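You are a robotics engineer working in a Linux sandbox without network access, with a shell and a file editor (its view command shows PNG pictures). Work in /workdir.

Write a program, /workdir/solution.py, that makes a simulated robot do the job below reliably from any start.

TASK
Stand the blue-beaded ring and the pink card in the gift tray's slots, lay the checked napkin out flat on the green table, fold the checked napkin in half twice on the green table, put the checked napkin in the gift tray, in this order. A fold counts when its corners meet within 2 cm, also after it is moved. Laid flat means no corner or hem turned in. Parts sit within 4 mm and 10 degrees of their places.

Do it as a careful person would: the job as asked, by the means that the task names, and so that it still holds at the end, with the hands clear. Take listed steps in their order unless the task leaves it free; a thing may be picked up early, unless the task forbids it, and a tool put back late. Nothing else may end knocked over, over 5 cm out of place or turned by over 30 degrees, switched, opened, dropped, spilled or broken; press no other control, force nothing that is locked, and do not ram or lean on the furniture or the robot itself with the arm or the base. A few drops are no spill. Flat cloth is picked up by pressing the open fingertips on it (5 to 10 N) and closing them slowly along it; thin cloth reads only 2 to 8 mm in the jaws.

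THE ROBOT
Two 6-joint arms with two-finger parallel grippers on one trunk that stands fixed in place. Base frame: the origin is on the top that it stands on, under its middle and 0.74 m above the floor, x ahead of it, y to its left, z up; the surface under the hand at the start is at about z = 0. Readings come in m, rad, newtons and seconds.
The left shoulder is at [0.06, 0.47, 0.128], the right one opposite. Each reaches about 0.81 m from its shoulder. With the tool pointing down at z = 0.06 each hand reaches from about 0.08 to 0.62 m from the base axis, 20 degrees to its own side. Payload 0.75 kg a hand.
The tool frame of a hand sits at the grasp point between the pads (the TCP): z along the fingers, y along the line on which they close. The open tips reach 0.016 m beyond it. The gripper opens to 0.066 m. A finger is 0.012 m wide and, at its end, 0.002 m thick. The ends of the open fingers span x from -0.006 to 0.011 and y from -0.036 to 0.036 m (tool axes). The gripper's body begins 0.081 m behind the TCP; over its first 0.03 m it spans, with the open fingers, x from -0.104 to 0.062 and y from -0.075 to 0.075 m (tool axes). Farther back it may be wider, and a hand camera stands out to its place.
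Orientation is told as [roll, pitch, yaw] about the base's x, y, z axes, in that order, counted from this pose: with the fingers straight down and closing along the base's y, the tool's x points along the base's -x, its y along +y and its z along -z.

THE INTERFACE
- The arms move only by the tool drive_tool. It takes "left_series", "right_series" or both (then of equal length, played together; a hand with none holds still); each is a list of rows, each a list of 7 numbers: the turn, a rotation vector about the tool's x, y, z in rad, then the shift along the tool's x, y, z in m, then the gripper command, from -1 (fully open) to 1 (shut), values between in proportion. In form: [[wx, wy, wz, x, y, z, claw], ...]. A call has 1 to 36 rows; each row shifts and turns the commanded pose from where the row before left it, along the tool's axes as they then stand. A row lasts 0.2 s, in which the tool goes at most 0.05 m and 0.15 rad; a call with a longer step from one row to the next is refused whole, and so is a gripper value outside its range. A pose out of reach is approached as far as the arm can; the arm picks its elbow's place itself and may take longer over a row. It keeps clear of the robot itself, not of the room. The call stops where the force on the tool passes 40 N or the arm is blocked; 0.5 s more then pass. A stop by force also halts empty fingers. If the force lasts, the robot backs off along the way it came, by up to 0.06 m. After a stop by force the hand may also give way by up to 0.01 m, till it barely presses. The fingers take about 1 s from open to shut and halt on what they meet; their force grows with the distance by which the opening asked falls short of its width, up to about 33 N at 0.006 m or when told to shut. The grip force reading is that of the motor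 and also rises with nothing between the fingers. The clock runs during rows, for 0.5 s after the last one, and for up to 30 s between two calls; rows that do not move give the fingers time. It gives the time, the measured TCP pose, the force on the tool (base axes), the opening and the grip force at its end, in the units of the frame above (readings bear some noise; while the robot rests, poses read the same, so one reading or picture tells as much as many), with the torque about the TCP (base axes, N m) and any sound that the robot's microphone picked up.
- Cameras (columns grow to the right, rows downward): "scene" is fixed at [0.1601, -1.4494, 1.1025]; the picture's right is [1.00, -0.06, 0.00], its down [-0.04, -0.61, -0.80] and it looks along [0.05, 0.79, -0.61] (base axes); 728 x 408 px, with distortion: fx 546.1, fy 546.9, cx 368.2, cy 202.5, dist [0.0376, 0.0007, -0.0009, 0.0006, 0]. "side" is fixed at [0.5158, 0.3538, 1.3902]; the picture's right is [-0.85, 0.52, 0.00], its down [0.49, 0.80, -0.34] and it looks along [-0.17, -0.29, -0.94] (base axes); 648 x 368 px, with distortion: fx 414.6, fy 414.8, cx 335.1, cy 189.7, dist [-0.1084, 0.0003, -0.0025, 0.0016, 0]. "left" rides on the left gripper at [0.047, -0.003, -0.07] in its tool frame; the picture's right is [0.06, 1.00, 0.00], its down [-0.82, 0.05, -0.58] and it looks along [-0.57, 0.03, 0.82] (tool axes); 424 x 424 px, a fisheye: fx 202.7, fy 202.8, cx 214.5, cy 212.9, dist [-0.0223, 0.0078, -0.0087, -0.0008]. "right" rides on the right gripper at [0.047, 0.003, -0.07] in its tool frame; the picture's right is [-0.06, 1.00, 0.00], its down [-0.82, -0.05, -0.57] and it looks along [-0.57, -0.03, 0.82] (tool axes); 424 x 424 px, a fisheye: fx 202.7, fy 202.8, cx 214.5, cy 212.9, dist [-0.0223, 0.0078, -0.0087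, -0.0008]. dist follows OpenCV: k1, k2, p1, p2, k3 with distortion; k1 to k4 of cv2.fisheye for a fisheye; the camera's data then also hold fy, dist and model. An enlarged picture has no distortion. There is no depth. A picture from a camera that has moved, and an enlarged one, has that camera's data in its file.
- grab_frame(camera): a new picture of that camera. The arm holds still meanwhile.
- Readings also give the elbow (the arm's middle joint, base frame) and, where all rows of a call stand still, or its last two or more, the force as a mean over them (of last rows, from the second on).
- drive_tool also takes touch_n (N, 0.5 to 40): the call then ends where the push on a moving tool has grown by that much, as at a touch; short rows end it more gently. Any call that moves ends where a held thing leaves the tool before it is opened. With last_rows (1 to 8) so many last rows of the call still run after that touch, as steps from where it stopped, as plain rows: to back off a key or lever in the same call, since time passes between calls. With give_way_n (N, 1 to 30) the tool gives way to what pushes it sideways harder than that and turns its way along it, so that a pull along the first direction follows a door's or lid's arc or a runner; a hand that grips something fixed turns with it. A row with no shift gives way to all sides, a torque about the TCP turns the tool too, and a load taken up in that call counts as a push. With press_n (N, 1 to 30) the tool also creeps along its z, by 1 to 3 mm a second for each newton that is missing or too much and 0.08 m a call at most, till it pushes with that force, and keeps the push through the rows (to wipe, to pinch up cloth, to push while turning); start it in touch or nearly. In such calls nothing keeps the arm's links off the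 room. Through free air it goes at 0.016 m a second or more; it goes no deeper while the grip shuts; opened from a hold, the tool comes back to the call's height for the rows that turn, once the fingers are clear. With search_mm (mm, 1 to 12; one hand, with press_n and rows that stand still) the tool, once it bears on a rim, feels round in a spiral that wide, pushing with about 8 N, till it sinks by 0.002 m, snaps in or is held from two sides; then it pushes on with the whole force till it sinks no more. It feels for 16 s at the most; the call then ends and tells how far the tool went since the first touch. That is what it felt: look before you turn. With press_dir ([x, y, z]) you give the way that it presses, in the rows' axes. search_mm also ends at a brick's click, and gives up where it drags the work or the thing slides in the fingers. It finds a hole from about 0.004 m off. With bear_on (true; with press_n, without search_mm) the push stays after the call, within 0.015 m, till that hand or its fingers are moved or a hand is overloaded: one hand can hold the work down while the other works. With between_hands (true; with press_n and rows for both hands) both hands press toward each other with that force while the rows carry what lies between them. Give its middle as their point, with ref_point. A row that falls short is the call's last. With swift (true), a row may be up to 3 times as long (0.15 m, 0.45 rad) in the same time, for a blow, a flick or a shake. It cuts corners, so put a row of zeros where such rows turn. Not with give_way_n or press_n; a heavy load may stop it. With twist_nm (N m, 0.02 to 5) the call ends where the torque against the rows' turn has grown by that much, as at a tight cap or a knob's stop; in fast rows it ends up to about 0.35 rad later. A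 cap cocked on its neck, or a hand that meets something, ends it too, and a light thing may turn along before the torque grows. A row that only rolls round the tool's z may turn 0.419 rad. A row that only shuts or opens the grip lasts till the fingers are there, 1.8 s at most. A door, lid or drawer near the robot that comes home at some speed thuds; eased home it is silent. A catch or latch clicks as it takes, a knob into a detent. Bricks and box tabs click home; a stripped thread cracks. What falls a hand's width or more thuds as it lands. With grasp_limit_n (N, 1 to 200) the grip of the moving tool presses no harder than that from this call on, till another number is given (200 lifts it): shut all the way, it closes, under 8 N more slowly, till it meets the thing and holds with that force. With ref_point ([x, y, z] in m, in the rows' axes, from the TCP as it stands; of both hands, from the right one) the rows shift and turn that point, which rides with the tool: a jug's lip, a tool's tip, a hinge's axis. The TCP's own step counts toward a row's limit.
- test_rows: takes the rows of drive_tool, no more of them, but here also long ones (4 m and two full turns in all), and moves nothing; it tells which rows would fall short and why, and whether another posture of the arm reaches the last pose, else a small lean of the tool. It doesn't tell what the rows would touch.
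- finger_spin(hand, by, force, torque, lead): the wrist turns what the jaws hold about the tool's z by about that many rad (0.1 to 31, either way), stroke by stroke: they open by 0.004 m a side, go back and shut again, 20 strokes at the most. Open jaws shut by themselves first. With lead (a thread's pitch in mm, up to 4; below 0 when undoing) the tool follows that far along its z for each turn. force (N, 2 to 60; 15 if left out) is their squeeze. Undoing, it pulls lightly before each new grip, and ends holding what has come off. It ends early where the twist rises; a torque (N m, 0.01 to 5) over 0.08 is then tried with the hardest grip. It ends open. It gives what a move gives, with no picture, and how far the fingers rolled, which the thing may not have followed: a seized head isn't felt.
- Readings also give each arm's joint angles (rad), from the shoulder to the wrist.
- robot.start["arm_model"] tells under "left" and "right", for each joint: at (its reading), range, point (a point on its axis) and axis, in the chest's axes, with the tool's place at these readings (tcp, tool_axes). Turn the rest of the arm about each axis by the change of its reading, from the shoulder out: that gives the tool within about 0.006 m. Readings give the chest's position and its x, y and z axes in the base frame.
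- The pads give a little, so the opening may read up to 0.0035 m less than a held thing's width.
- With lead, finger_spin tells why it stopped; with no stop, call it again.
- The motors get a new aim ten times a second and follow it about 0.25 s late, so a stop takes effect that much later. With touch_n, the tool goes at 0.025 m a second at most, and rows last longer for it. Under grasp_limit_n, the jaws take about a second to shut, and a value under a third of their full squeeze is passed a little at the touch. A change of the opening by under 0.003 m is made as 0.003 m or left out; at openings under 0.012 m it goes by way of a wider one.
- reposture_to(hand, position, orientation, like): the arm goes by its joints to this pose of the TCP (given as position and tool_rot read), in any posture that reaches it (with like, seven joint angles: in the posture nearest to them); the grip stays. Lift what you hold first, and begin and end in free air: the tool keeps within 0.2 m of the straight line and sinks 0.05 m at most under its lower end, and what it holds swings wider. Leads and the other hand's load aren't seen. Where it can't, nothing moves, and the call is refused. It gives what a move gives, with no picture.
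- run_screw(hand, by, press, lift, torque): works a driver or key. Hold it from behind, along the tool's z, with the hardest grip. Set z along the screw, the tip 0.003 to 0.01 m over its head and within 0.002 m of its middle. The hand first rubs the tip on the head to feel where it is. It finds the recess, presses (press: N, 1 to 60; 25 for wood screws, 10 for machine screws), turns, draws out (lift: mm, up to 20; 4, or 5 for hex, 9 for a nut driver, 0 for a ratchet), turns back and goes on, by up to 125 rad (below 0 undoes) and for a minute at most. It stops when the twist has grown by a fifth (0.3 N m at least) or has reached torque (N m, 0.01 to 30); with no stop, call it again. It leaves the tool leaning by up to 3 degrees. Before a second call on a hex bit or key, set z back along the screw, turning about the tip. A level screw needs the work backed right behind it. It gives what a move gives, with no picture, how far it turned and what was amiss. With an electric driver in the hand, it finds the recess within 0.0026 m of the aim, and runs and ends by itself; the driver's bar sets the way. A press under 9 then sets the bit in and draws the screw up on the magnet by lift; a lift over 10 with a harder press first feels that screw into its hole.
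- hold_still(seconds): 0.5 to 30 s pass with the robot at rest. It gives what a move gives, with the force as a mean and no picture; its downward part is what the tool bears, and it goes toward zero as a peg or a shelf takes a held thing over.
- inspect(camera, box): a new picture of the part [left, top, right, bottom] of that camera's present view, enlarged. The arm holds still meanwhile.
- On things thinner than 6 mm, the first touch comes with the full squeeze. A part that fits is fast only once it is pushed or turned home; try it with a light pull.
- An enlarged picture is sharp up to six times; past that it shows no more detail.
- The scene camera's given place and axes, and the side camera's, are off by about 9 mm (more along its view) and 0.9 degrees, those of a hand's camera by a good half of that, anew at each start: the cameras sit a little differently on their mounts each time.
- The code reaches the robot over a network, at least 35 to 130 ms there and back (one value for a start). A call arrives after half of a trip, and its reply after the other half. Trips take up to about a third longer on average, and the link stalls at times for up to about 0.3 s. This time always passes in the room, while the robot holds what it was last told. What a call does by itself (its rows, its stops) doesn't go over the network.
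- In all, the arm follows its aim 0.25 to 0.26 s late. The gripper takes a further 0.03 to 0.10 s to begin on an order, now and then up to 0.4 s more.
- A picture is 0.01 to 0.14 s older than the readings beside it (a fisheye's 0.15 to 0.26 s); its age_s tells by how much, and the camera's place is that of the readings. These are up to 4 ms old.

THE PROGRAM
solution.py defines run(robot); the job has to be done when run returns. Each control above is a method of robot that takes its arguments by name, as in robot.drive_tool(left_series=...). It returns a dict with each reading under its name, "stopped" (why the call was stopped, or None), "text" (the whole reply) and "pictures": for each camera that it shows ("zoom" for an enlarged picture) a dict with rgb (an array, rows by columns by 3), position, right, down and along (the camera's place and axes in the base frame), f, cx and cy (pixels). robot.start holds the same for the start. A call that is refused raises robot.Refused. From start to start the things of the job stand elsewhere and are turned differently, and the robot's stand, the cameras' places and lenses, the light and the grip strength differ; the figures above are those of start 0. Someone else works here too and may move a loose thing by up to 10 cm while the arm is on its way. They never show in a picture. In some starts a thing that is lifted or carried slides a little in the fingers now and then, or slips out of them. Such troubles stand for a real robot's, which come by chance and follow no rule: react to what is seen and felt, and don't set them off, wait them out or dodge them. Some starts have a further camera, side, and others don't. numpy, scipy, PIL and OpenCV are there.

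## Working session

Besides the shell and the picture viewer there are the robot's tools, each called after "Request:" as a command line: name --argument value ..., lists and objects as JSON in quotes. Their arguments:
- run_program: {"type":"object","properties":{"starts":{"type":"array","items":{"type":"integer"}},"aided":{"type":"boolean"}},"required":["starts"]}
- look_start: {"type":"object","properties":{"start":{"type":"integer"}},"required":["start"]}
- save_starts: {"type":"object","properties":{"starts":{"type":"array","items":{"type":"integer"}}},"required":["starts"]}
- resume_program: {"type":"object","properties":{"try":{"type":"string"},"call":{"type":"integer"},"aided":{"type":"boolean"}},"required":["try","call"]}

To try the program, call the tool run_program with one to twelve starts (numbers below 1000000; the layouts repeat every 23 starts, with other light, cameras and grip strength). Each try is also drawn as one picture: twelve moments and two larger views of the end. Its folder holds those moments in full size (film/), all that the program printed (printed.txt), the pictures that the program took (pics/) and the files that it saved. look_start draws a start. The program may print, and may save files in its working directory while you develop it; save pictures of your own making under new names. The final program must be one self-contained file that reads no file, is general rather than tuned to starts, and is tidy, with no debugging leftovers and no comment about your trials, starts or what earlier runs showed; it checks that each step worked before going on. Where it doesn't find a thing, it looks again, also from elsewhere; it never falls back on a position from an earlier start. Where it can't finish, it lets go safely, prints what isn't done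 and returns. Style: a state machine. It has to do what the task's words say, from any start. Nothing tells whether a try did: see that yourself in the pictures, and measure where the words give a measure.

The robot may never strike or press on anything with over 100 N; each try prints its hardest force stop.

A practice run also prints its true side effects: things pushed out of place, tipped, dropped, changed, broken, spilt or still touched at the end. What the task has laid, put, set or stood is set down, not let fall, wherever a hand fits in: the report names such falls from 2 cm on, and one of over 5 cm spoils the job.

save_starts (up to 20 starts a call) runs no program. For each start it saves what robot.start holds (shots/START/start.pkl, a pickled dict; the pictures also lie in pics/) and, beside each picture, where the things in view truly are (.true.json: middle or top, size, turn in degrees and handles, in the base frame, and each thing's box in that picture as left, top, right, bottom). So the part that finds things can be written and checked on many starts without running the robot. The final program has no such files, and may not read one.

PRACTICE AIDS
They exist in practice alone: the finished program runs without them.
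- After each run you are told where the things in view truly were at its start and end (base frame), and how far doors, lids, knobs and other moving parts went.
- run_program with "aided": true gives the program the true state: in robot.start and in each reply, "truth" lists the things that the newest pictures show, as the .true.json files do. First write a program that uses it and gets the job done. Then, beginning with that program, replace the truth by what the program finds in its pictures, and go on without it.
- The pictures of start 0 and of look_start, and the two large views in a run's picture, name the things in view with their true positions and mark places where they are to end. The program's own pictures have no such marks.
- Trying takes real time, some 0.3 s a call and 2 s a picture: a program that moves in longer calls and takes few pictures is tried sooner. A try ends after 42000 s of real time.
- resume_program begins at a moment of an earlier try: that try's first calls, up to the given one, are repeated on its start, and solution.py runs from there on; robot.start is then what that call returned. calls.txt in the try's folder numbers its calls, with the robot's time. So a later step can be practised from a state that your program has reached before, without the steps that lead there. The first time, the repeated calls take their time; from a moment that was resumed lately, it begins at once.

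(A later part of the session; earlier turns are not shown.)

```bash
cd /workdir && sed -E 's/\[real [0-9]+\] //g' runs/109_start106/out.txt | head -24 | cut -c1-250; echo ...; sed -E 's/\[real [0-9]+\] //g' runs/109_start113/out.txt | tail -22 | cut -c1-250; grep -h -A1 "stopped in row" runs/109*/out.txt | grep -v "^--" | cut -c1-200 | head -50
```

```text
0 t0 == survey
  calibrated [-0.0004  0.7441  0.6327  0.0848  0.6199] [ 0.3325 -0.3295  0.0026] 0.20465784575627546
 33 fit l ring [2.8 0.4 5.5] [-0.   0.4  1.5] q0.74 | ring [122 279  38] y-109 t0
33 t51 == ring
 35 fit l ring [0. 0. 0.] [0. 0. 0.] q0.00 | ring [  5 275  18] y-113 t67
ring: the ring is not where it was
   at take:248<seize:273<bring:334<<genexpr>:108<ring:108
35 t64 == ring
 39 any ring [-29.4 289.5   0.5] [53.  40.5 59.3] 0.56 | ring [  5 275  18] y-113 t67
 42 fit l fallen ring [ 0.1  6.9 -0.9] [ 4.1 -2.9  2.7] q0.90 | fallen ring [  5 275  18] y-113 t67
ring: the fallen ring is out of reach
   at ring:104
42 t84 == ring
 46 any ring [-28.5 290.7  -2.1] [52.9 37.2 59.8] 0.61 | ring [  5 275  18] y-113 t67
 49 fit l fallen ring [-1.2  9.4  0.9] [ 5.9 -0.9  1.2] q0.88 | fallen ring [  5 275  18] y-113 t67
ring: the fallen ring is out of reach
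   at ring:104
49 t105 == ring
 53 any ring [-28.1 290.5  -1.5] [50.3 35.9 60.1] 0.63 | ring [  5 275  18] y-113 t67
 56 fit l fallen ring [-1.3  9.1  0.2] [ 8.7 -1.2  1.8] q0.88 | fallen ring [  5 275  18] y-113 t67
ring: the fallen ring is out of reach
   at ring:104
56 t130 == ring
 60 any ring [-28.7 290.9  -2.7] [51.4 36.  59.7] 0.62 | ring [  5 275  18] y-113 t67
...
flatten: a pinch came up empty
   at lift:133<pinch:164<spread:416<flatten:198
543 t1137 == inspect_napkin
 549 NAP area 0.1084 dev 7 sides [347 343 316 314] folds (None, None) | open 0.91 top 18 cuts [ 4  6  9 17]
     flaw 21.4 corners [ 8. 18.  6. 12.] z [1. 1. 1. 1.]
549 t1144 == flatten
 549 hem 1.81H [ 182 -114] [182 160]
     held 3 2
 556 pinch [[0.5, -0.1, 0.6], [-0.7, -0.2, -1.4]] [0.0018, 0.0021] [0.0018, 0.0021]
 557 span 0.228 -> 0.241 [0.0018, 0.0021]
563 t1180 == inspect_napkin
 566 NAP area 0.1169 dev 3 sides [349 344 336 339] folds (0, None) | open 0.98 top 10 cuts [11  1  6 16]
     flaw 12.9 corners [ 2.  1.  1. 13.] z [3. 1. 2. 1.]
566 t1183 == flatten
 566 hem 1.71H [504 -91] [480 167]
     held 0 1
 573 pinch [[-0.2, 0.2, -1.7], [1.4, 0.0, -0.2]] [0.0021, 0.0018] [0.0021, 0.0018]
 576 span 0.213 -> 0.251 [0.0021, 0.0018]
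582 t1220 == inspect_napkin
 585 NAP area 0.0356 dev 32 sides [130 172 284 245] folds (None, None) | open 0.25 top 316 cuts [ 5  6 15 31]
Not done: lay the napkin out flat; fold the napkin twice; put the napkin in the tray.
END 1227 calls 586 ring [ 455 -266   51] y-90 t0 card [ 455 -387   43] y90 t0 stand [234 404  13] y-100 t0 block [208 276  15] y-86 t0 open 0.34 top 246
   !! 206 ['stopped in row 5 (left hand): the held thing left the tool; the commanded pose is now the measured one']
 210 pinch [[0.1, 0.2, 0.4], [-0.2, 0.4, -0.5]] [0.0018, 0.0028] [0.0018, 0.0028]
   !! 297 ['stopped in row 5 (right hand): the held thing left the tool; the commanded pose is now the measured one']
 301 pinch [[-0.3, 0.1, -1.1], [-0.7, -0.7, -1.9]] [0.0024, 0.0018] [0.0024, 0.0018]
   !! 445 ['stopped in row 2 (right hand): the held thing left the tool; the commanded pose is now the measured one']
flatten: stopped in row 2 (right hand): the held thing left the tool; the commanded pose is now the measured one
   at play:128<run:147<follow:151<draw_taut:366<run:374<spread:417<flatten:198
   !! 216 ['stopped in row 5 (right hand): the held thing left the tool; the commanded pose is now the measured one']
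 220 pinch [[1.2, -1.1, 2.2], [-0.7, 2.2, 5.9]] [0.0, 0.0019] [0.0, 0.0019]
   !! 238 ['stopped in row 5 (left hand): the held thing left the tool; the commanded pose is now the measured one']
flatten: stopped in row 5 (left hand): the held thing left the tool; the commanded pose is now the measured one
   at play:128<run:147<follow:151<move:154<lift:130<pinch:164<spread:416<flatten:198
   !! 258 ['stopped in row 3 (left hand): the held thing left the tool; the commanded pose is now the measured one']
flatten: stopped in row 3 (left hand): the held thing left the tool; the commanded pose is now the measured one
   at play:128<run:147<follow:151<move:154<lift:130<pinch:164<flatten:205
   !! 186 ['stopped in row 4 (left hand): the held thing left the tool; the commanded pose is now the measured one']
 190 pinch [[-1.1, 0.4, -0.0], [0.3, 1.5, 1.2]] [0.0112, 0.0018] [0.0101, 0.0018]
   !! 71 ['stopped in row 2 (left hand): the held thing left the tool; the commanded pose is now the measured one']
   !! 74 ['stopped in row 2 (left hand): the held thing left the tool; the commanded pose is now the measured one']
 78 pinch [[0.8, 0.3, 0.8], [-0.1, -0.0, 0.1]] [0.0057, 0.0018] [0.0021, 0.0016]
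   !! 207 ['stopped in row 4 (left hand): the held thing left the tool; the commanded pose is now the measured one']
flatten: stopped in row 4 (left hand): the held thing left the tool; the commanded pose is now the measured one
   at play:128<run:147<follow:151<run:373<spread:417<flatten:198
   !! 554 ['stopped in row 4 (right hand): the held thing left the tool; the commanded pose is now the measured one']
flatten: stopped in row 4 (right hand): the held thing left the tool; the commanded pose is now the measured one
   at play:128<run:147<follow:151<move:154<lift:130<pinch:164<flatten:205
   !! 181 ['stopped in row 2 (right hand): the held thing left the tool; the commanded pose is now the measured one']
flatten: stopped in row 2 (right hand): the held thing left the tool; the commanded pose is now the measured one
   at play:128<run:147<follow:151<draw_taut:366<run:374<spread:417<flatten:198
   !! 517 ['stopped in row 4 (left hand): the held thing left the tool; the commanded pose is now the measured one']
flatten: stopped in row 4 (left hand): the held thing left the tool; the commanded pose is now the measured one
   at play:128<run:147<follow:151<move:154<lift:130<pinch:164<flatten:205
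   !! 60 ['stopped in row 8 (left hand): the held thing left the tool; the commanded pose is now the measured one']
card: stopped in row 8 (left hand): the held thing left the tool; the commanded pose is now the measured one
   at play:128<run:147<carry:290<bring:336<card:126
   !! 181 ['stopped in row 5 (left hand): the held thing left the tool; the commanded pose is now the measured one']
 185 pinch [[0.7, -0.6, 0.1], [1.1, 1.6, 4.5]] [0.0022, 0.0019] [0.0022, 0.0019]
```

```bash
cd /workdir && wc -l src/*.py && cat dev/ed.py && cat src/i_job.py
```

```text
   137 src/a_head.py
   207 src/b_arm.py
   127 src/c_picture.py
   166 src/d_calib.py
   268 src/e_body.py
   261 src/f_map.py
   308 src/f_things.py
   707 src/g_cloth.py
   545 src/h_parts.py
   370 src/i_job.py
  3096 total
def sub(path,old,new,count=1):
    s=open(path).read(); assert old in s,(path,old); open(path,'w').write(s.replace(old,new,count))
def cut(path,start,end,new=''):
    s=open(path).read(); i=s.index(start); j=s.index(end,i) if end else len(s); open(path,'w').write(s[:i]+new+s[j:])
f,g,h,j,e=['/workdir/src/'+n+'.py' for n in('f_map','g_cloth','h_parts','i_job','e_body')]
from h_parts import *

# ---------------------------------------------------------------------------- the job

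BENCH_SIDE = np.array([0.19, 0.26, 0.0])        # round here the things are looked for first

# A state may be entered so often, a search in vain counting thrice. After a trouble in it, the job goes on in
# its fallback state.
State = namedtuple("State", "visits fallback")
STATES = {"survey": State(3, "survey"),
          "ring": State(14, "ring"),
          "card": State(10, "card"),
          "check_card": State(5, "check_card"),
          "stand_back": State(5, "stand_back"),
          "clear_table": State(4, "clear_table"),
          "inspect_napkin": State(120, "inspect_napkin"),
          "flatten": State(36, "inspect_napkin"),
          "first_fold": State(12, "inspect_napkin"),
          "place_napkin": State(30, "inspect_napkin"),
          "to_edge": State(16, "inspect_napkin"),
          "second_fold": State(30, "second_fold"),
          "smooth_napkin": State(36, "inspect_napkin"),
          "stow_napkin": State(10, "inspect_napkin"),
          "block_back": State(5, "block_back")}
STEPS = ["stand the ring in its slot", "stand the card in its slot", "lay the napkin out flat",
         "fold the napkin twice", "put the napkin in the tray"]


class Job:
    """The job as a state machine. Each state is a method that does a step and returns the next state."""

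    def __init__(self, robot):
        self.body = Body(robot)
        self.room, self.left, self.right = self.body.room, self.body.left, self.body.right
        self.visits = Counter()
        self.done = 0               # of the STEPS
        self.unsure = set()         # things to look for anew before they are handled
        self.tray = None            # its x, y and yaw
        self.napkin = BENCH         # where it was last seen or laid
        self.top = None             # its last view
        self.corners = None         # of its outline, when that is neat
        self.folds = 0              # begun since it last lay flat
        self.facing = X             # the way that its open edge faces, or else its last fold
        self.rumple = None          # where its top layer isn't smooth
        self.strokes = 0            # that it got since its second fold
        self.used = []              # places of the last pinches
        self.stalls = 0             # lays in a row that found it less than half open
        self.setbacks = 0           # troubles since it was last spread or folded

    def run(self, state="survey"):
        while state and self.visits[state] < STATES[state].visits:
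            self.visits[state] += 1
            LOG('state', state)
            try:
                state = getattr(self, state)()
            except (Trouble, self.body.robot.Refused) as trouble:
                print(f"{state}: {trouble}")
                LOG('trouble', trouble)
                self.visits[state] += 2 * isinstance(trouble, Unseen)
                self.setbacks += 1
                self.recover(trouble)
                state = STATES[state].fallback
        self.finish()

    # ------------------------------------------------------------------------ states

    def survey(self):
        """Calibrate the arms and their cameras on the table and the tray, and find the things."""
        body, room = self.body, self.room
        for arm in body.arms:
            body.synchronise(arm)
        pictures = survey(body, 0.02 * (self.visits["survey"] - 1))
        tray = guess_tray(pictures)
        if tray is None:
            raise Trouble("the tray is not in view")
        table, tray, miss = calibrate(body.arms, pictures, tray)
        LOG('calibrated', table, tray, miss)
        if miss > 0.6:
            raise Trouble("the pictures don't agree")
        room.table = table
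        self.note_tray(tray)
        body.greens = {arm: np.median([p.green for p in pictures if p.arm is arm], axis=0) for arm in body.arms}
        pictures = [picture for picture in pictures if picture.arm is self.left]
        for name in ("ring", "full stand", "block"):
            frame = spot(room, name, pictures, BENCH_SIDE, 0.5)
            if frame is None:
                find(body, name, BENCH_SIDE)
            else:
                note_place(room, name, frame)
        room.boxes.pop("napkin", None)
        heap = TopView(pictures, room, 0.02)
        centre, size, degrees = cv2.minAreaRect(heap.outline[:, :2].astype(np.float32))
        self.napkin = heap.middle
        room.boxes["napkin"] = Box(at_height(centre, 0), np.radians(degrees), size, 0.08)
        return "ring"

    def ring(self):
        """One move of the ring: onto its foot, to the right hand, or into its slot."""
        body, slot = self.body, self.slot("ring")
        frame, places = self.locate("ring"), hand_over_places(self.room, "ring")
        if has_fallen(frame):
            arms = sorted(body.arms, key=lambda arm: norm(frame.p - arm.shoulder))
            if not any(bring(body, arm, "fallen ring", places) for arm in arms):
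                raise Trouble("the fallen ring is out of reach")
            return "ring"
        slot = None if self.is_far(frame) else slot_in(body, self.right, "ring", slot)
        if slot is None:
            if not any(bring(body, self.left, name, places) for name in ("ring", "cornered ring")):
                raise Trouble("the ring is out of reach")
            return "ring"
        seen = measure(body, self.right, "ring", shifted(slot, SLOT_FLOOR * Z), LOOSE)
        if seen is None:
            raise Trouble("the ring is not in its slot")
        note_place(self.room, "ring", seen)
        if not is_seated(seen, slot):
            return "ring"
        self.done = 1
        return "card"

    def card(self):
        """One move of the card: in its stand to the right hand, or from there into its slot."""
        body, slot = self.body, self.slot("card")
        far = self.right.cargo is None and self.is_far(self.locate("card"))
        if not far and slot_in(body, self.right, "card", slot):
            return "check_card"
        if not bring(body, self.left, "full stand", hand_over_places(self.room, "stand")):
            nudge_stand(body, self.left)
        return "card"

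    def check_card(self):
        slot = self.slot("card")
        seen = card_in_slot(self.body, self.right, slot)
        if seen is None:
            raise Unseen("the card is not in its slot")
        if not is_seated(seen, slot):
            retake_card(self.body, self.right, seen)
            return "card"
        self.done = 2
        return "stand_back"

    def stand_back(self):
        return "clear_table" if self.put_back("stand") else "stand_back"

    def clear_table(self):
        """Move the ring's block aside if the napkin would sweep over it."""
        self.unsure.add("block")
        frame = self.locate("block")
        if box_distance(WORK, rectangle(frame.p, bearing(frame.R[:, 0]), BLOCK.size, 0.0)).min() < 0.005:
            if not any(bring(self.body, arm, "block", places_aside(self.room, frame)) for arm in self.body.arms):
                raise Trouble("the block is out of reach")
            return "clear_table"
        del self.room.boxes["napkin"]
        return "inspect_napkin"

    def inspect_napkin(self):
        """See how the napkin lies, and go on from there. Unless it lies neatly, it is spread anew."""
        top = self.top = see_napkin(self.body, self.napkin, LAYER * (1 + 1.25 * self.folds))
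        self.napkin, self.done, quad = top.middle, 2, top.quad()
        stowed = self.folds == 2 and lies_in(top, quad, self.room.boxes["bed"])
        folds = 2 if stowed else folds_of(quad)
        LOG('napkin', top, folds)
        if not stowed and (folds is None or folds > self.folds or self.setbacks > 3
                           or box_distance(WORK, top.middle) > 0.03 * folds or (folds == 0 and top.flaw() > FLAW)):
            return "flatten"
        if (folds, self.folds) == (1, 2):
            self.facing = np.cross(Z, self.facing)
        self.done, self.folds, self.corners = 3, folds, quad.corners
        if folds == 0:
            return "first_fold"
        near, far = top.across(self.facing)
        self.facing, (centre, facing) = unit(near - far), self.station()
        off = max(norm(((near + far) / 2 - centre)[:2]) / 0.045, norm(self.facing - facing) / 0.25)
        self.rumple = rumple(top) if folds == 2 else None
        if not stowed and self.rumple is None and off > (0.4 if self.setbacks == 2 else 1):
            return "place_napkin"
        if folds == 1:
            return "to_edge"
        if self.rumple is not None or not flap_is_home(top, self.corners, self.closed(), FLAP_MISS + 0.003 * stowed):
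            return "smooth_napkin" if self.strokes < 3 else "flatten"
        self.done = 4 + stowed
        return "block_back" if stowed else "stow_napkin"

    def flatten(self):
        """Spread the napkin by the likeliest hem; if it is heaped or folded, or shows no hem, trail it out by a corner.

        A napkin that is nearly flat comes out best when it need not be turned round."""
        body, top, used, closed = self.body, self.top, self.used, self.closed()
        self.stalls = (self.stalls + 1) * (top.area < 0.6 * SIDE ** 2)
        hems = [] if self.folds or self.stalls > 3 or self.visits["flatten"] == 1 else top.hems()
        nearly_flat = top.area > 0.8 * SIDE ** 2
        hems = [hem._replace(merit=hem.merit - 0.3 * sum(staleness(grip.p, used) for grip in hem.grips)
                             - 0.9 * nearly_flat * abs(hem.inward[1])) for hem in hems]
        for hem in sorted(hems, key=lambda hem: -hem.merit)[:10]:
            lay = hem.merit > 0.45 and plan_spread(body, hem, top.middle)
            if lay:
                LOG('hem', hem)
                self.used = used[-4:] + [grip.p for grip in hem.grips]
                spread(body, lay, hem)
                self.used = used[-4:] * int(nearly_flat) + [arm.pose.p for arm in body.arms]
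                self.napkin, self.setbacks = BENCH, 0
                return "inspect_napkin"
        poses, path = plan_trail(body, top, used, closed)
        LOG('trail', poses)
        self.used = used[-4:] + [pose.p for pose in poses.values()]
        pinch(body, poses)
        self.napkin, self.folds = BENCH, 0
        body.follow(path, step=0.033, free=False, skip=["bed"])
        release(body, list(poses))
        self.used, self.stalls, self.setbacks = [], 0, 0
        return "inspect_napkin"

    def first_fold(self):
        fold_first(self.body, self.corners)
        self.folds, self.facing, self.napkin, self.setbacks = 1, X, BENCH, 0
        return "inspect_napkin"

    def place_napkin(self):
        """Slide the folded napkin round to where it is handy for its next step."""
        centre, facing = self.station()
        turn = wrap(bearing(facing) - bearing(self.facing))
        self.slide_napkin([(centre, turn / np.ceil(abs(turn) / 1.65))])
        return "inspect_napkin"

    def to_edge(self):
        """Slide the halved napkin on, till one end hangs over the table's near edge."""
        *passes, last = [(centre, wrap(angle - np.pi / 2 - bearing(self.facing))) for centre, angle in lane(self.room)]
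        self.slide_napkin([stop for stop in passes if stop[0][0] < self.corners[:, 0].mean() - 0.06] + [last])
        return "second_fold"

    def second_fold(self):
        top = TopView(overview(self.body, self.napkin + 0.07 * X), self.room, 2 * LAYER) if self.setbacks < 4 else None
        top and LOG('napkin', top, 'edge')  # dev
        corners = top and half_at_edge(top, self.napkin, np.cross(Z, self.facing))
        if corners is None:
            return "inspect_napkin"
        self.corners, self.facing = corners, unit(corners[0] - corners[3])
        if abs(overhang(self.room, corners)[1] - OVERHANG) > 0.009:
            return "to_edge"
        fold_second(self.body, corners)
        self.folds, self.facing, self.setbacks, self.strokes = 2, np.cross(self.facing, Z), 0, 0
        self.napkin = corners.mean(0) - SIDE / 4 * self.facing
        return "inspect_napkin"

    def smooth_napkin(self):
        """Stroke the top layer out toward its rumple, or else toward the open corner."""
        middle, side = self.corners.mean(0), np.cross(Z, self.facing)
        self.strokes += 1
        smooth_flap(self.body, middle, self.facing, side if self.rumple is None else side * np.sign((self.rumple - middle) @ side))
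        return "inspect_napkin"

    def stow_napkin(self):
        self.note_tray(find_tray(self.body, self.tray))
        bed = self.room.boxes["bed"]
        stow(self.body, self.corners, self.facing, bed)
        self.napkin = bed.centre
        return "inspect_napkin"

    def block_back(self):
        return None if self.put_back("block") else "block_back"

    # ------------------------------------------------------------------------ helpers of the states

    def note_tray(self, tray):
        self.tray = tray
        self.room.boxes.update({name: in_tray(tray, box) for name, box in TRAY_PARTS.items()})

    def slot(self, name):
        if "tray" in self.unsure:
            self.note_tray(find_tray(self.body, self.tray))
            self.unsure.remove("tray")
        return frame_of(in_tray(self.tray, SLOTTED[name]))

    def locate(self, name):
        """A thing's frame; after a trouble it is looked for anew."""
        place = ITEMS[name].place
        if place in self.unsure:
            find(self.body, name, self.room.frames[place].p)
            self.unsure.remove(place)
        return self.room.frames[place]

    def is_far(self, frame):
        """Whether a thing is better brought nearer than taken by the right hand where it stands."""
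        return norm((frame.p - self.right.shoulder)[:2]) > 0.6

    def is_home(self, name):
        home = self.room.homes.get(name)
        off = home and compose(inverse(home), self.room.frames[name])
        return home is None or (norm(off.p) < 0.043 and off.R[0, 0] > 0.94)

    def put_back(self, name):
        """Stand a block where it was first grasped, or as near as a hand gets; tells whether it is seen there."""
        if not self.is_home(name):
            self.locate(name)
            goals = places_near(self.room.homes[name])
            arm = next((arm for arm in self.body.arms if bring(self.body, arm, name, goals)), None)
            seen = arm and measure(self.body, arm, name, self.room.frames[name])
            if not seen:
                raise Trouble(f"the {name} is not back in its place")
            note_place(self.room, name, seen)
        return self.is_home(name)

    def closed(self):
        """The way from the folded napkin's loose corners to its folds."""
        return (0 * X, -self.facing, self.facing - np.cross(Z, self.facing))[self.folds]

    def station(self):
        """Where the folded napkin is to lie for its next step, and the way that it is to face."""
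        bed = self.room.boxes["bed"]
        toward = heading(bed.yaw - np.pi / 2)
        centre, angle = lane(self.room)[0]
        return (centre, heading(angle - np.pi / 2)) if self.folds == 1 else (bed.centre - 0.36 * toward, toward)

    def slide_napkin(self, stops):
        """Slide the folded napkin through places of its middle, each with a turn; a half takes both hands."""
        middle, along = self.corners.mean(0), np.cross(Z, self.facing)
        if self.folds == 1:
            along *= np.sign(along @ (Y + X))
            grips = {arm: Grip(middle + 0.105 * arm.side * along, bearing(along)) for arm in self.body.arms}
        else:
            grips = {self.right: Grip(middle, bearing(along))}
        slide(self.body, grips, stops, TOUCH + 0.003 * self.folds)
        self.napkin, self.facing = stops[-1][0], rot(stops[-1][1] * Z) @ self.facing

    def attempt(self, action, *arguments):
        """Do something that may fail without further harm; tells whether it worked."""
        try:
            action(*arguments)
            return True
        except (Trouble, self.body.robot.Refused) as trouble:
            LOG('trouble', trouble)
            print(f"while letting go: {trouble}")
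            return False

    def recover(self, trouble, keep_card=True):
        """Set down what the hands hold, and raise them. A card is kept, as it can't be picked off the table."""
        body = self.body
        self.unsure |= {"ring", "stand", "block"} | ({"tray"} if "slot" in str(trouble) else set())
        for arm in body.arms:
            if not isinstance(trouble, (Stopped, NoWay)):
                arm.push = np.zeros(3)
            if arm.cargo and (isinstance(trouble, Lost) or arm.gap < arm.cargo.grasp.width - 0.006):
                name, arm.cargo, frame = arm.cargo.name, None, compose(arm.pose, arm.cargo.held)
                if name != "card":
                    note_place(self.room, name, level(frame, 0.0))
            if arm.cargo and not (keep_card and arm.cargo.name == "card"):
                self.attempt(carry, body, arm, hand_over_places(self.room, arm.cargo.name))
                self.attempt(put_down, body, arm)
        holders = [arm for arm in body.arms if holds_cloth(arm)]
        for arm in body.arms:
            if arm.cargo is None and arm not in holders and arm.pose.p[2] < 0.1:
                self.attempt(body.grip, {arm: max(arm.width, DEEP_BITE)})
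                self.attempt(withdraw, body, [arm])
        if holders:
            self.napkin = at_height(holders[0].pose.p, 0)
            self.attempt(lower_cloth, body, holders)
            self.attempt(release, body, holders)

    def finish(self):
        """Let go, put back what was moved aside, clear the hands and tell what is not done."""
        if self.done < len(STEPS):
            self.recover(Trouble("giving up"), keep_card=False)
            for name in ("stand", "block") if self.done > 1 else ():
                self.attempt(self.put_back, name)
        self.attempt(self.body.travel, {arm: arm.parked for arm in self.body.arms})
        left = STEPS[self.done:] + [f"put the {name} back" for name in ("stand", "block") if not self.is_home(name)]
        print("Not done: " + "; ".join(left) + "." if left else "All done.")


def run(robot):
    Job(robot).run()
```

```bash
cd /workdir && sed -n 1,360p src/g_cloth.py
```

```text
from f_map import *

# ---------------------------------------------------------------------------- handling the napkin

HOVER = 0.08
TOUCH = 0.005               # height of fingertips that just touch the cloth
DEEP_BITE = 0.048           # the jaws' opening for a pinch through all layers
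FOLD_BITE = 0.054           # and for one in which a finger pushes an edge up against the other one
FOLD_SHIFT = 0.007          # the first fold comes even when it is pinched so far beyond the napkin's middle
BENCH = np.array([0.35, 0.02, 0.0])                     # where both hands work with ease
WORK = Box(np.array([0.38, 0.01, 0.0]), 0.0, (0.52, 0.42), 1.0)     # what the napkin sweeps over
SCOOP = 0.95                # lean of the fingers when one of them slips under an edge
CLASP_PLACE, CLASP_DEPTH = 0.08, 0.024     # of the clasp for the second fold, from the open edge and from the hem
OVERHANG = 0.023                            # of the hem there, beyond the table's edge
# The way of that fold, on which the flap trails the hand: how far the hand is from where the hem lay, how high,
# and the lean of its fingers.
PAGE_WAY = [(0.045, 0.038, 1.05), (0.082, 0.072, 0.7), (0.128, 0.115, 0.3), (0.172, 0.132, 0.0),
            (0.22, 0.09, -0.1), (0.263, 0.05, -0.3), (0.298, 0.025, -0.6), (0.314, 0.014, -0.75)]
# The last of a neat lay: how far the hands are ahead of their end, inside it and above it. Hanging corners
# are drawn outward as they touch down; a fold's layers are drawn straight.
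HEM_LANDING = [(-0.012, 0.0, 0.036), (0.01, 0.0, 0.026), (-0.004, 0.017, 0.006), (-0.008, 0.023, 0.0), (0.0, 0.0, 0.0)]
FOLD_LANDING = [(-0.015, 0.0, 0.022), (0.004, 0.0, 0.01), (0.0, 0.0, 0.0)]
V = {}  # dev

# The left hand's poses at its pinch and raised, the way out from the spine, the right hand's way in and its joint angles.
Clasp = namedtuple("Clasp", "pin raised outward entry q")

# For the flat, the halved and the quartered napkin: the ranges of its long and its short sides, how far its outline
# may stray from them, and how far it may stay from their corners.
OUTLINES = [([(0.325, 0.36), (0.325, 0.36)], 0.012, 0.022),
            ([(0.322, 0.36), (0.158, 0.181)], 0.0095, 0.017),
            ([(0.16, 0.186), (0.155, 0.186)], 0.006, 0.017)]
FLAW = 0.0052               # the most cloth that may be missing from the outline of a flat napkin
FLAP_MISS = 0.011           # the most that the topmost corner of a quartered one may be off the outline's
RUMPLED = 0.016             # the largest share of its top layer on which the checks may be out of step


def lookout(body, arm, centre, others):
    """Joint angles for a look at the table round a point, clear of the other arm at all of these; or None."""
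    poses, costs = [], []
    for out, aside, z in itertools.product((0, 0.05, 0.1, 0.17, 0.25, 0.35), (0.14, 0.2), (0.3, 0.34)):
        near = at_height(centre, z) + arm.side * aside * Y
        tip = near + out * unit(at_height(arm.shoulder - near, 0))
        aim = at_height(centre, 0) + arm.side * 0.05 * Y - tip
        poses.append(Pose(tip, attitude(bearing(tip - arm.shoulder), np.arctan2(norm(aim[:2]), z), bearing(aim))))
        costs.append(2 * norm(aim[:2]))
    return next((choice.q for choice in body.ranked(arm, poses, costs)
                 if all(body.gaps({arm: choice.q, body.other(arm): q})[0, :3].min() > 0.02 for q in others)), None)


def overview(body, centre):
    """Look at the table round a point, with each hand that gets near enough."""
    postures, lookers = {arm: arm.parked for arm in body.arms}, []
    for arm in body.arms:
        q = lookout(body, arm, centre, [postures[body.other(arm)]])
        if q is not None:
            postures[arm] = q
            lookers.append(arm)
    body.travel(postures, widths=dict.fromkeys(body.arms, OPEN))
    return [body.look(arm) for arm in lookers]


def see_napkin(body, near, level):
    """The napkin from above. It is looked for round a point first, and then all over the table."""
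    for place in (near, BENCH, BENCH + 0.33 * Y, BENCH - 0.33 * Y, BENCH - 0.25 * X):
        try:
            top = TopView(overview(body, place), body.room, level)
        except Unseen:
            continue
        if norm(top.middle - place) < 0.12 and top.hidden < 0.02:
            return top
        return TopView(overview(body, top.middle), body.room, level)
    raise Trouble("the napkin is nowhere to be seen")


def level_choices(body, arm, tip, yaws, costs):
    """Poses at a point that have both fingertips level, easiest first."""
    out = tip - arm.shoulder
    ways = [(Pose(tip, attitude(yaw, lean)), cost) for yaw, cost in zip(yaws, costs)
            for lean in np.arange(-0.75, 0.76, 0.15) if lean * np.cos(yaw - bearing(out)) > -0.2 or norm(out[:2]) < 0.45]
    return body.ranked(arm, *zip(*ways), skip=["bed"])


def pinch_choices(body, arm, grip, askew=(0, 0.25, -0.25)):
    turns = np.tile(askew, 2)
    with arm.supposing(DEEP_BITE):
        return level_choices(body, arm, at_height(grip.p, TOUCH),
                             grip.across + np.repeat([0.5, -0.5], len(askew)) * np.pi + turns, 1.5 * np.abs(turns))


def compatible(body, choices):
    """A choice for each of one or two hands, such that the arms keep apart; with their cost, easiest first."""
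    balls = {arm: [arm.balls(choice.q) for choice in choices[arm]] for arm in choices}
    sets = []
    for picks in itertools.product(*(zip(choices[arm], balls[arm]) for arm in choices)):
        chosen, hulls = zip(*picks)
        gap = gap_between(*hulls) - 0.012 if len(hulls) > 1 else 1.0
        if gap > 0:
            sets.append((sum(choice.cost for choice in chosen) + np.exp(-gap / 0.02), dict(zip(choices, chosen))))
    return sorted(sets, key=lambda option: option[0])


def hovering(arm, pose, height=HOVER):
    above = shifted(pose, height * Z)
    return above if arm.solve(above) is not None else arm.upright(above.p, yaw_of(pose.R))


def holds_cloth(arm):
    return arm.cargo is None and arm.width < 0.001 and arm.gap >= THINNEST


def approach(body, poses, bite):
    """Take the hands to above these poses, any other hand out of the way."""
    postures = {arm: arm.solve(hovering(arm, poses[arm])) if arm in poses else arm.parked for arm in body.arms}
    body.travel(postures, widths=dict.fromkeys(poses, bite))


def press(body, poses, force):
    """Lower the open fingertips onto the cloth at these poses."""
    body.move({arm: shifted(pose, 0.01 * Z) for arm, pose in poses.items()}, step=0.025, rest=1, skip=["bed"])
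    body.move(poses, step=0.008, rest=1, free=False, skip=["bed"])
    body.bear_down(list(poses), force)
    LOG('press', poses)


def lift(body, arms, by=0.018):
    """Raise the shut jaws a little, and make sure that they hold the cloth."""
    for arm in arms:
        arm.push = np.zeros(3)
    body.move({arm: hovering(arm, arm.aim, by) for arm in arms}, step=0.004, free=False, skip=["bed", "arms"])
    LOG('lifted', arms)
    if not all(map(holds_cloth, arms)):
        raise Trouble("a pinch came up empty")


def before_nip(poses, bite, ways):
    return {arm: shifted(pose, bite / 2 * ways[arm]) for arm, pose in poses.items()} if ways else poses


def check_nip(body, choices, bite, ways):
    """Make sure that the hands have a way down to a pinch, and through it."""
    starts = before_nip({arm: choice.pose for arm, choice in choices.items()}, bite, ways)
    with ExitStack() as stack:
        for arm in choices:
            stack.enter_context(arm.supposing(bite))
        body.plan({arm: [shifted(start, -0.004 * Z), shifted(start, 0.01 * Z), hovering(arm, start)] for arm, start in starts.items()},
                  {arm: choice.q for arm, choice in choices.items()}, 0.025, ["bed"] + ["arms"] * (len(choices) == 1))


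def nip(body, poses, bite, ways=None):
    """Pinch the cloth at these poses; with ways, only the finger that lies toward its hand's way moves."""
    starts = before_nip(poses, bite, ways)
    approach(body, starts, bite)
    press(body, starts, 4)
    if ways:
        work_jaws(body, ways, 0.0)
    else:
        body.grip(dict.fromkeys(poses, 0.0), pace=0.006)
    LOG('shut', poses)


def pinch(body, poses, bite=BITE, ways=None):
    nip(body, poses, bite, ways)
    lift(body, list(poses))


def work_jaws(body, ways, width):
    """Open or shut the jaws, slowly; of each hand only the finger that lies toward its way moves."""
    count = max(1, int(max(abs(width - arm.width) for arm in ways) / 0.007))
    widths = {arm: np.linspace(arm.width, width, count + 1)[1:] for arm in ways}
    paths = {arm: [shifted(arm.aim, way * (w - arm.width) / 2) for w in widths[arm]] for arm, way in ways.items()}
    plans = body.plan(paths, {arm: arm.goal for arm in ways}, skip=["bed"])
    body.play({arm: list(zip(plans[arm], widths[arm])) for arm in ways}, free=False)


def withdraw(body, arms, width=None):
    """Raise the hands off the cloth: straight up, or else back along their fingers or toward their shoulders."""
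    for arm in arms:
        arm.push = np.zeros(3)
    for clear in (hovering, lambda arm, pose: backed(pose, HOVER),
                  lambda arm, pose: shifted(pose, HOVER * Z + 0.04 * unit(arm.shoulder - pose.p)),
                  lambda arm, pose: arm.upright(pose.p + HOVER * Z, yaw_of(pose.R), 0.4)):
        try:
            return body.follow({arm: [shifted(arm.aim, 0.015 * Z), clear(arm, shifted(arm.aim, 0.005 * Z))] for arm in arms},
                               step=0.025, skip=["bed"], widths=width and dict.fromkeys(arms, width))
        except NoWay:
            continue
    raise NoWay("the hands can't be raised")


def release(body, arms):
    body.grip(dict.fromkeys(arms, DEEP_BITE), pace=0.008)
    withdraw(body, arms)


def lean_of(pose):
    """The lean that attitude() takes to give a pose with level fingertips."""
    return np.arctan2(pose.R[:, 2] @ heading(yaw_of(pose.R)), -pose.R[2, 2])


def slide(body, grips, stops, height):
    """Press the open fingertips on the cloth and slide it along the table.

    A stop is a place for the middle between the hands, and the turn that they have made round it by then."""
    middle = np.mean([grip.p for grip in grips.values()], axis=0)
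    marks = np.array([np.r_[place[:2], turn] for place, turn in [(middle, 0.0), *stops]])
    shares = np.linspace(0, len(stops), 6 * len(stops) + 1)

    def tip(arm, mark):
        return at_height(at_height(mark, 0) + rot(mark[2] * Z) @ (grips[arm].p - middle), height)

    for _, firsts in compatible(body, {arm: pinch_choices(body, arm, grip)[:12] for arm, grip in grips.items()})[:24]:
        yaws, picks = {arm: yaw_of(first.pose.R) for arm, first in firsts.items()}, [firsts]
        for mark in marks[1:]:
            options = {arm: level_choices(body, arm, tip(arm, mark), [yaws[arm] + mark[2]], [0.0]) for arm in grips}
            picks += [choices for _, choices in compatible(body, options)[:1]]
        if len(picks) < len(marks):
            continue
        paths = {}
        for arm in grips:
            way = np.c_[marks, [lean_of(pick[arm].pose) for pick in picks]]
            way = np.array([np.interp(shares, range(len(way)), column) for column in way.T]).T
            paths[arm] = [Pose(tip(arm, mark), attitude(yaws[arm] + mark[2], mark[3])) for mark in way]
        try:
            body.plan(paths, {arm: first.q for arm, first in firsts.items()}, skip=["arms"] * (len(grips) == 1))
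        except NoWay:
            continue
        starts = {arm: path[0] for arm, path in paths.items()}
        approach(body, starts, DEEP_BITE if len(grips) > 1 else OPEN)
        press(body, starts, 4)
        body.follow({arm: [shifted(pose, (arm.aim.p[2] - height) * Z) for pose in path[1:]] for arm, path in paths.items()},
                    step=0.012, free=False)
        LOG('slid')
        return withdraw(body, list(grips))
    raise NoWay("the hands can't slide the napkin there")


def lower_cloth(body, arms):
    """Bring hands that hold the cloth down to the table: straight down, or else toward the bench."""
    for other in set(body.arms) - set(arms):
        body.travel({other: other.parked})
    offset = at_height(BENCH - np.mean([arm.pose.p for arm in arms], axis=0), 0)
    for share in (0.0, 0.5, 1.0):
        try:
            return body.move({arm: arm.upright(at_height(arm.pose.p + share * offset, 0.015), yaw_of(arm.pose.R), 0.3)
                              for arm in arms}, step=0.025, free=False, skip=["bed"])
        except NoWay:
            continue


def carried(ways, least=0.0, spacing=0.08):
    """Upright poses along equally long lists of points and yaws, one list for each arm."""
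    paths = {arm: [] for arm in ways}
    for k in range(len(next(iter(ways.values()))) - 1):
        count = int(max(norm(way[k + 1][0] - way[k][0]) for way in ways.values()) / spacing) + 1
        for arm, way in ways.items():
            (a, u), (b, v) = way[k:k + 2]
            paths[arm] += [arm.upright(a + (b - a) * t, u + (v - u) * t, least) for t in np.arange(1, count + 1) / count]
    return paths


def staleness(point, used):
    """How near a point is to places where pinches led nowhere."""
    return sum(np.exp(-(norm((point - other)[:2]) / 0.035) ** 2) for other in used)


def trail_lines(body, arm):
    """Where the far corner of a trailed napkin may come to lie, and the way it is trailed; best first."""
    x, y, angle = np.array(list(itertools.product(np.arange(0.2, 0.56, 0.03), np.arange(-0.12, 0.13, 0.03),
                                                  np.arange(0, 2 * np.pi, 0.15)))).T
    tails, alongs = np.c_[x, y, 0 * x], np.c_[np.cos(angle), np.sin(angle), 0 * x]
    covered = (tails[:, None] + np.array([0, 0.13, 0.13, 0.28, 0.28, 0.45])[:, None] * alongs[:, None]
               + np.array([0, 0.11, -0.11, 0.07, -0.07, 0])[:, None] * np.cross(Z, alongs)[:, None])
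    cost = (20 * np.maximum(0.035 - body.room.distance(covered).min(1), 0)
            + 8 * np.maximum(norm((covered[:, -1] - arm.shoulder)[:, :2]) - 0.58, 0)
            + 8 * np.maximum(norm((tails - arm.shoulder)[:, :2]) - 0.55, 0)
            + 8 * np.maximum(0.15 - covered[..., 0].min(1), 0) + 4 * norm(tails + 0.08 * alongs - [0.31, 0, 0]))
    return [(tails[i], alongs[i]) for i in np.argsort(cost)[:3]]


def plan_trail(body, top, used, closed):
    """A pinch, and a path that lifts the napkin by it and trails it out across the table.

    A folded napkin falls open only if it is taken at its closed side."""
    lines = {arm: trail_lines(body, arm) for arm in body.arms}
    for corner in sorted(top.corners(), key=lambda corner: 0.15 * staleness(corner.p - 0.04 * corner.outward, used)
                         - norm(corner.p - top.middle) - 0.1 * corner.true - 2 * corner.p @ closed):
        grips = (Grip(corner.p - bite * corner.outward, bearing(corner.outward) + turn)
                 for bite in np.arange(0.03, 0.09, 0.004) for turn in (np.pi / 2, 0))
        grip = next(filter(top.has_room, grips), None)
        for arm in sorted(body.arms, key=lambda arm: norm(corner.p - arm.shoulder) - 0.2 * arm.side) if grip else ():
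            for choice, (tail, along) in itertools.product(pinch_choices(body, arm, grip)[:6], lines[arm]):
                yaw = yaw_of(choice.pose.R)
                last = yaw + wrap(bearing(along) - bearing(corner.outward))
                over = at_height((grip.p + top.middle) / 2, 0.2)
                way = [(at_height(grip.p, 0.03), yaw), (over, yaw), (at_height(top.middle, 0.47), (3 * yaw + last) / 4),
                       (at_height(tail - 0.03 * along, 0.49), last), (at_height(tail + 0.03 * along, 0.4), last),
                       (at_height(tail + 0.4 * along, 0.03), last), (at_height(tail + 0.43 * along, TOUCH + 0.003), last)]
                path = carried({arm: way})
                try:
                    body.plan(path, {arm: choice.q}, 0.08, skip=["arms", "bed"])
                    return {arm: choice.pose}, path
                except NoWay:
                    continue
    raise Trouble("no corner of the napkin is within reach")


def last_of(plans):
    return {arm: plan[-1] for arm, plan in plans.items()}


class Lay:
    """Lifts the napkin by two points and lays it down behind the hands, which come down by a run toward the point edge.

    So much cloth as hang is below them, and is dragged from its first touch on. A neat lay has a landing, and ends
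    with the fingertips level."""

    def __init__(self, body, choices, middle, turn, edge, hang, run, landing, ways=None):
        self.body, self.edge, self.ahead, self.landing = body, edge, unit(run), landing
        self.poses = {arm: choice.pose for arm, choice in choices.items()}
        self.ways, self.turn = ways, turn
        check_nip(body, choices, DEEP_BITE, self.ways)
        left, right = (self.poses[arm].p for arm in body.arms)
        self.span, angle, start = norm(left - right), bearing(left - right), (left + right) / 2
        self.yaws = {arm: yaw_of(pose.R) - angle for arm, pose in self.poses.items()}
        self.square, high = angle + turn, 1.25 * hang + 0.025
        aloft = at_height(edge - 0.5 * run, high)
        self.up = [(start + 0.02 * Z, angle), (at_height((start + middle) / 2, 0.5 * hang), angle),
                   (at_height((middle + aloft) / 2, high - 0.05), angle + turn / 2), (aloft, self.square)]
        self.down = self.up[-1:] + [(at_height(edge - share * run, z), self.square) for share, z in (
            (0.88, high), (0.96, high - 0.01), (0.99, high - 0.025), (1.0, hang + 0.035), (0.985, hang + 0.029),
            (0.95, hang + 0.023), (0.89, hang + 0.013), (0.65, 0.9 * hang), (0.42, 0.68 * hang), (0.2, 0.025 + 0.27 * hang))]
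        plans = body.plan(self.abreast(self.up, self.span), {arm: choice.q for arm, choice in choices.items()}, 0.033)
        self.descent(self.span, last_of(plans))

    def abreast(self, stops, span):
        """Paths of both hands, a span apart, through a list of their middle and the bearing from right to left."""
        return carried({arm: [(middle + arm.side * span / 2 * heading(angle), self.yaws[arm] + angle)
                              for middle, angle in stops] for arm in self.body.arms}, np.interp(span, (0.16, 0.28), (0.55, 0.0)))

    def descent(self, span, starts):
        """Joint angles that lay the cloth down, and leave room for a stroke ahead."""
        body = self.body
        if not self.landing:
            return body.plan(self.abreast(self.down + [(self.edge + 0.018 * Z, self.square)], span), starts, 0.028)
        ends = {arm: level_choices(body, arm, self.edge + (TOUCH + 0.001) * Z + arm.side * span / 2 * heading(self.square),
                                   [self.yaws[arm] + self.square], [0.0]) for arm in body.arms}
        for _, choices in compatible(body, ends)[:4]:
            lasts = {arm: [shifted(choice.pose, by * self.ahead - inside * arm.side * heading(self.square) + z * Z)
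                           for by, inside, z in self.landing] for arm, choice in choices.items()}
            try:
                plans = body.plan({arm: path + lasts[arm][:1] for arm, path in self.abreast(self.down, span).items()}, starts, 0.028)
                lands = body.plan({arm: path[1:] for arm, path in lasts.items()}, last_of(plans), 0.01)
                body.plan({arm: [shifted(path[-1], 0.045 * self.ahead)] for arm, path in lasts.items()}, last_of(lands))
                return {arm: plans[arm] + lands[arm] for arm in plans}
            except NoWay:
                continue
        raise NoWay("the hands can't lay the napkin down there")

    def apart(self):
```

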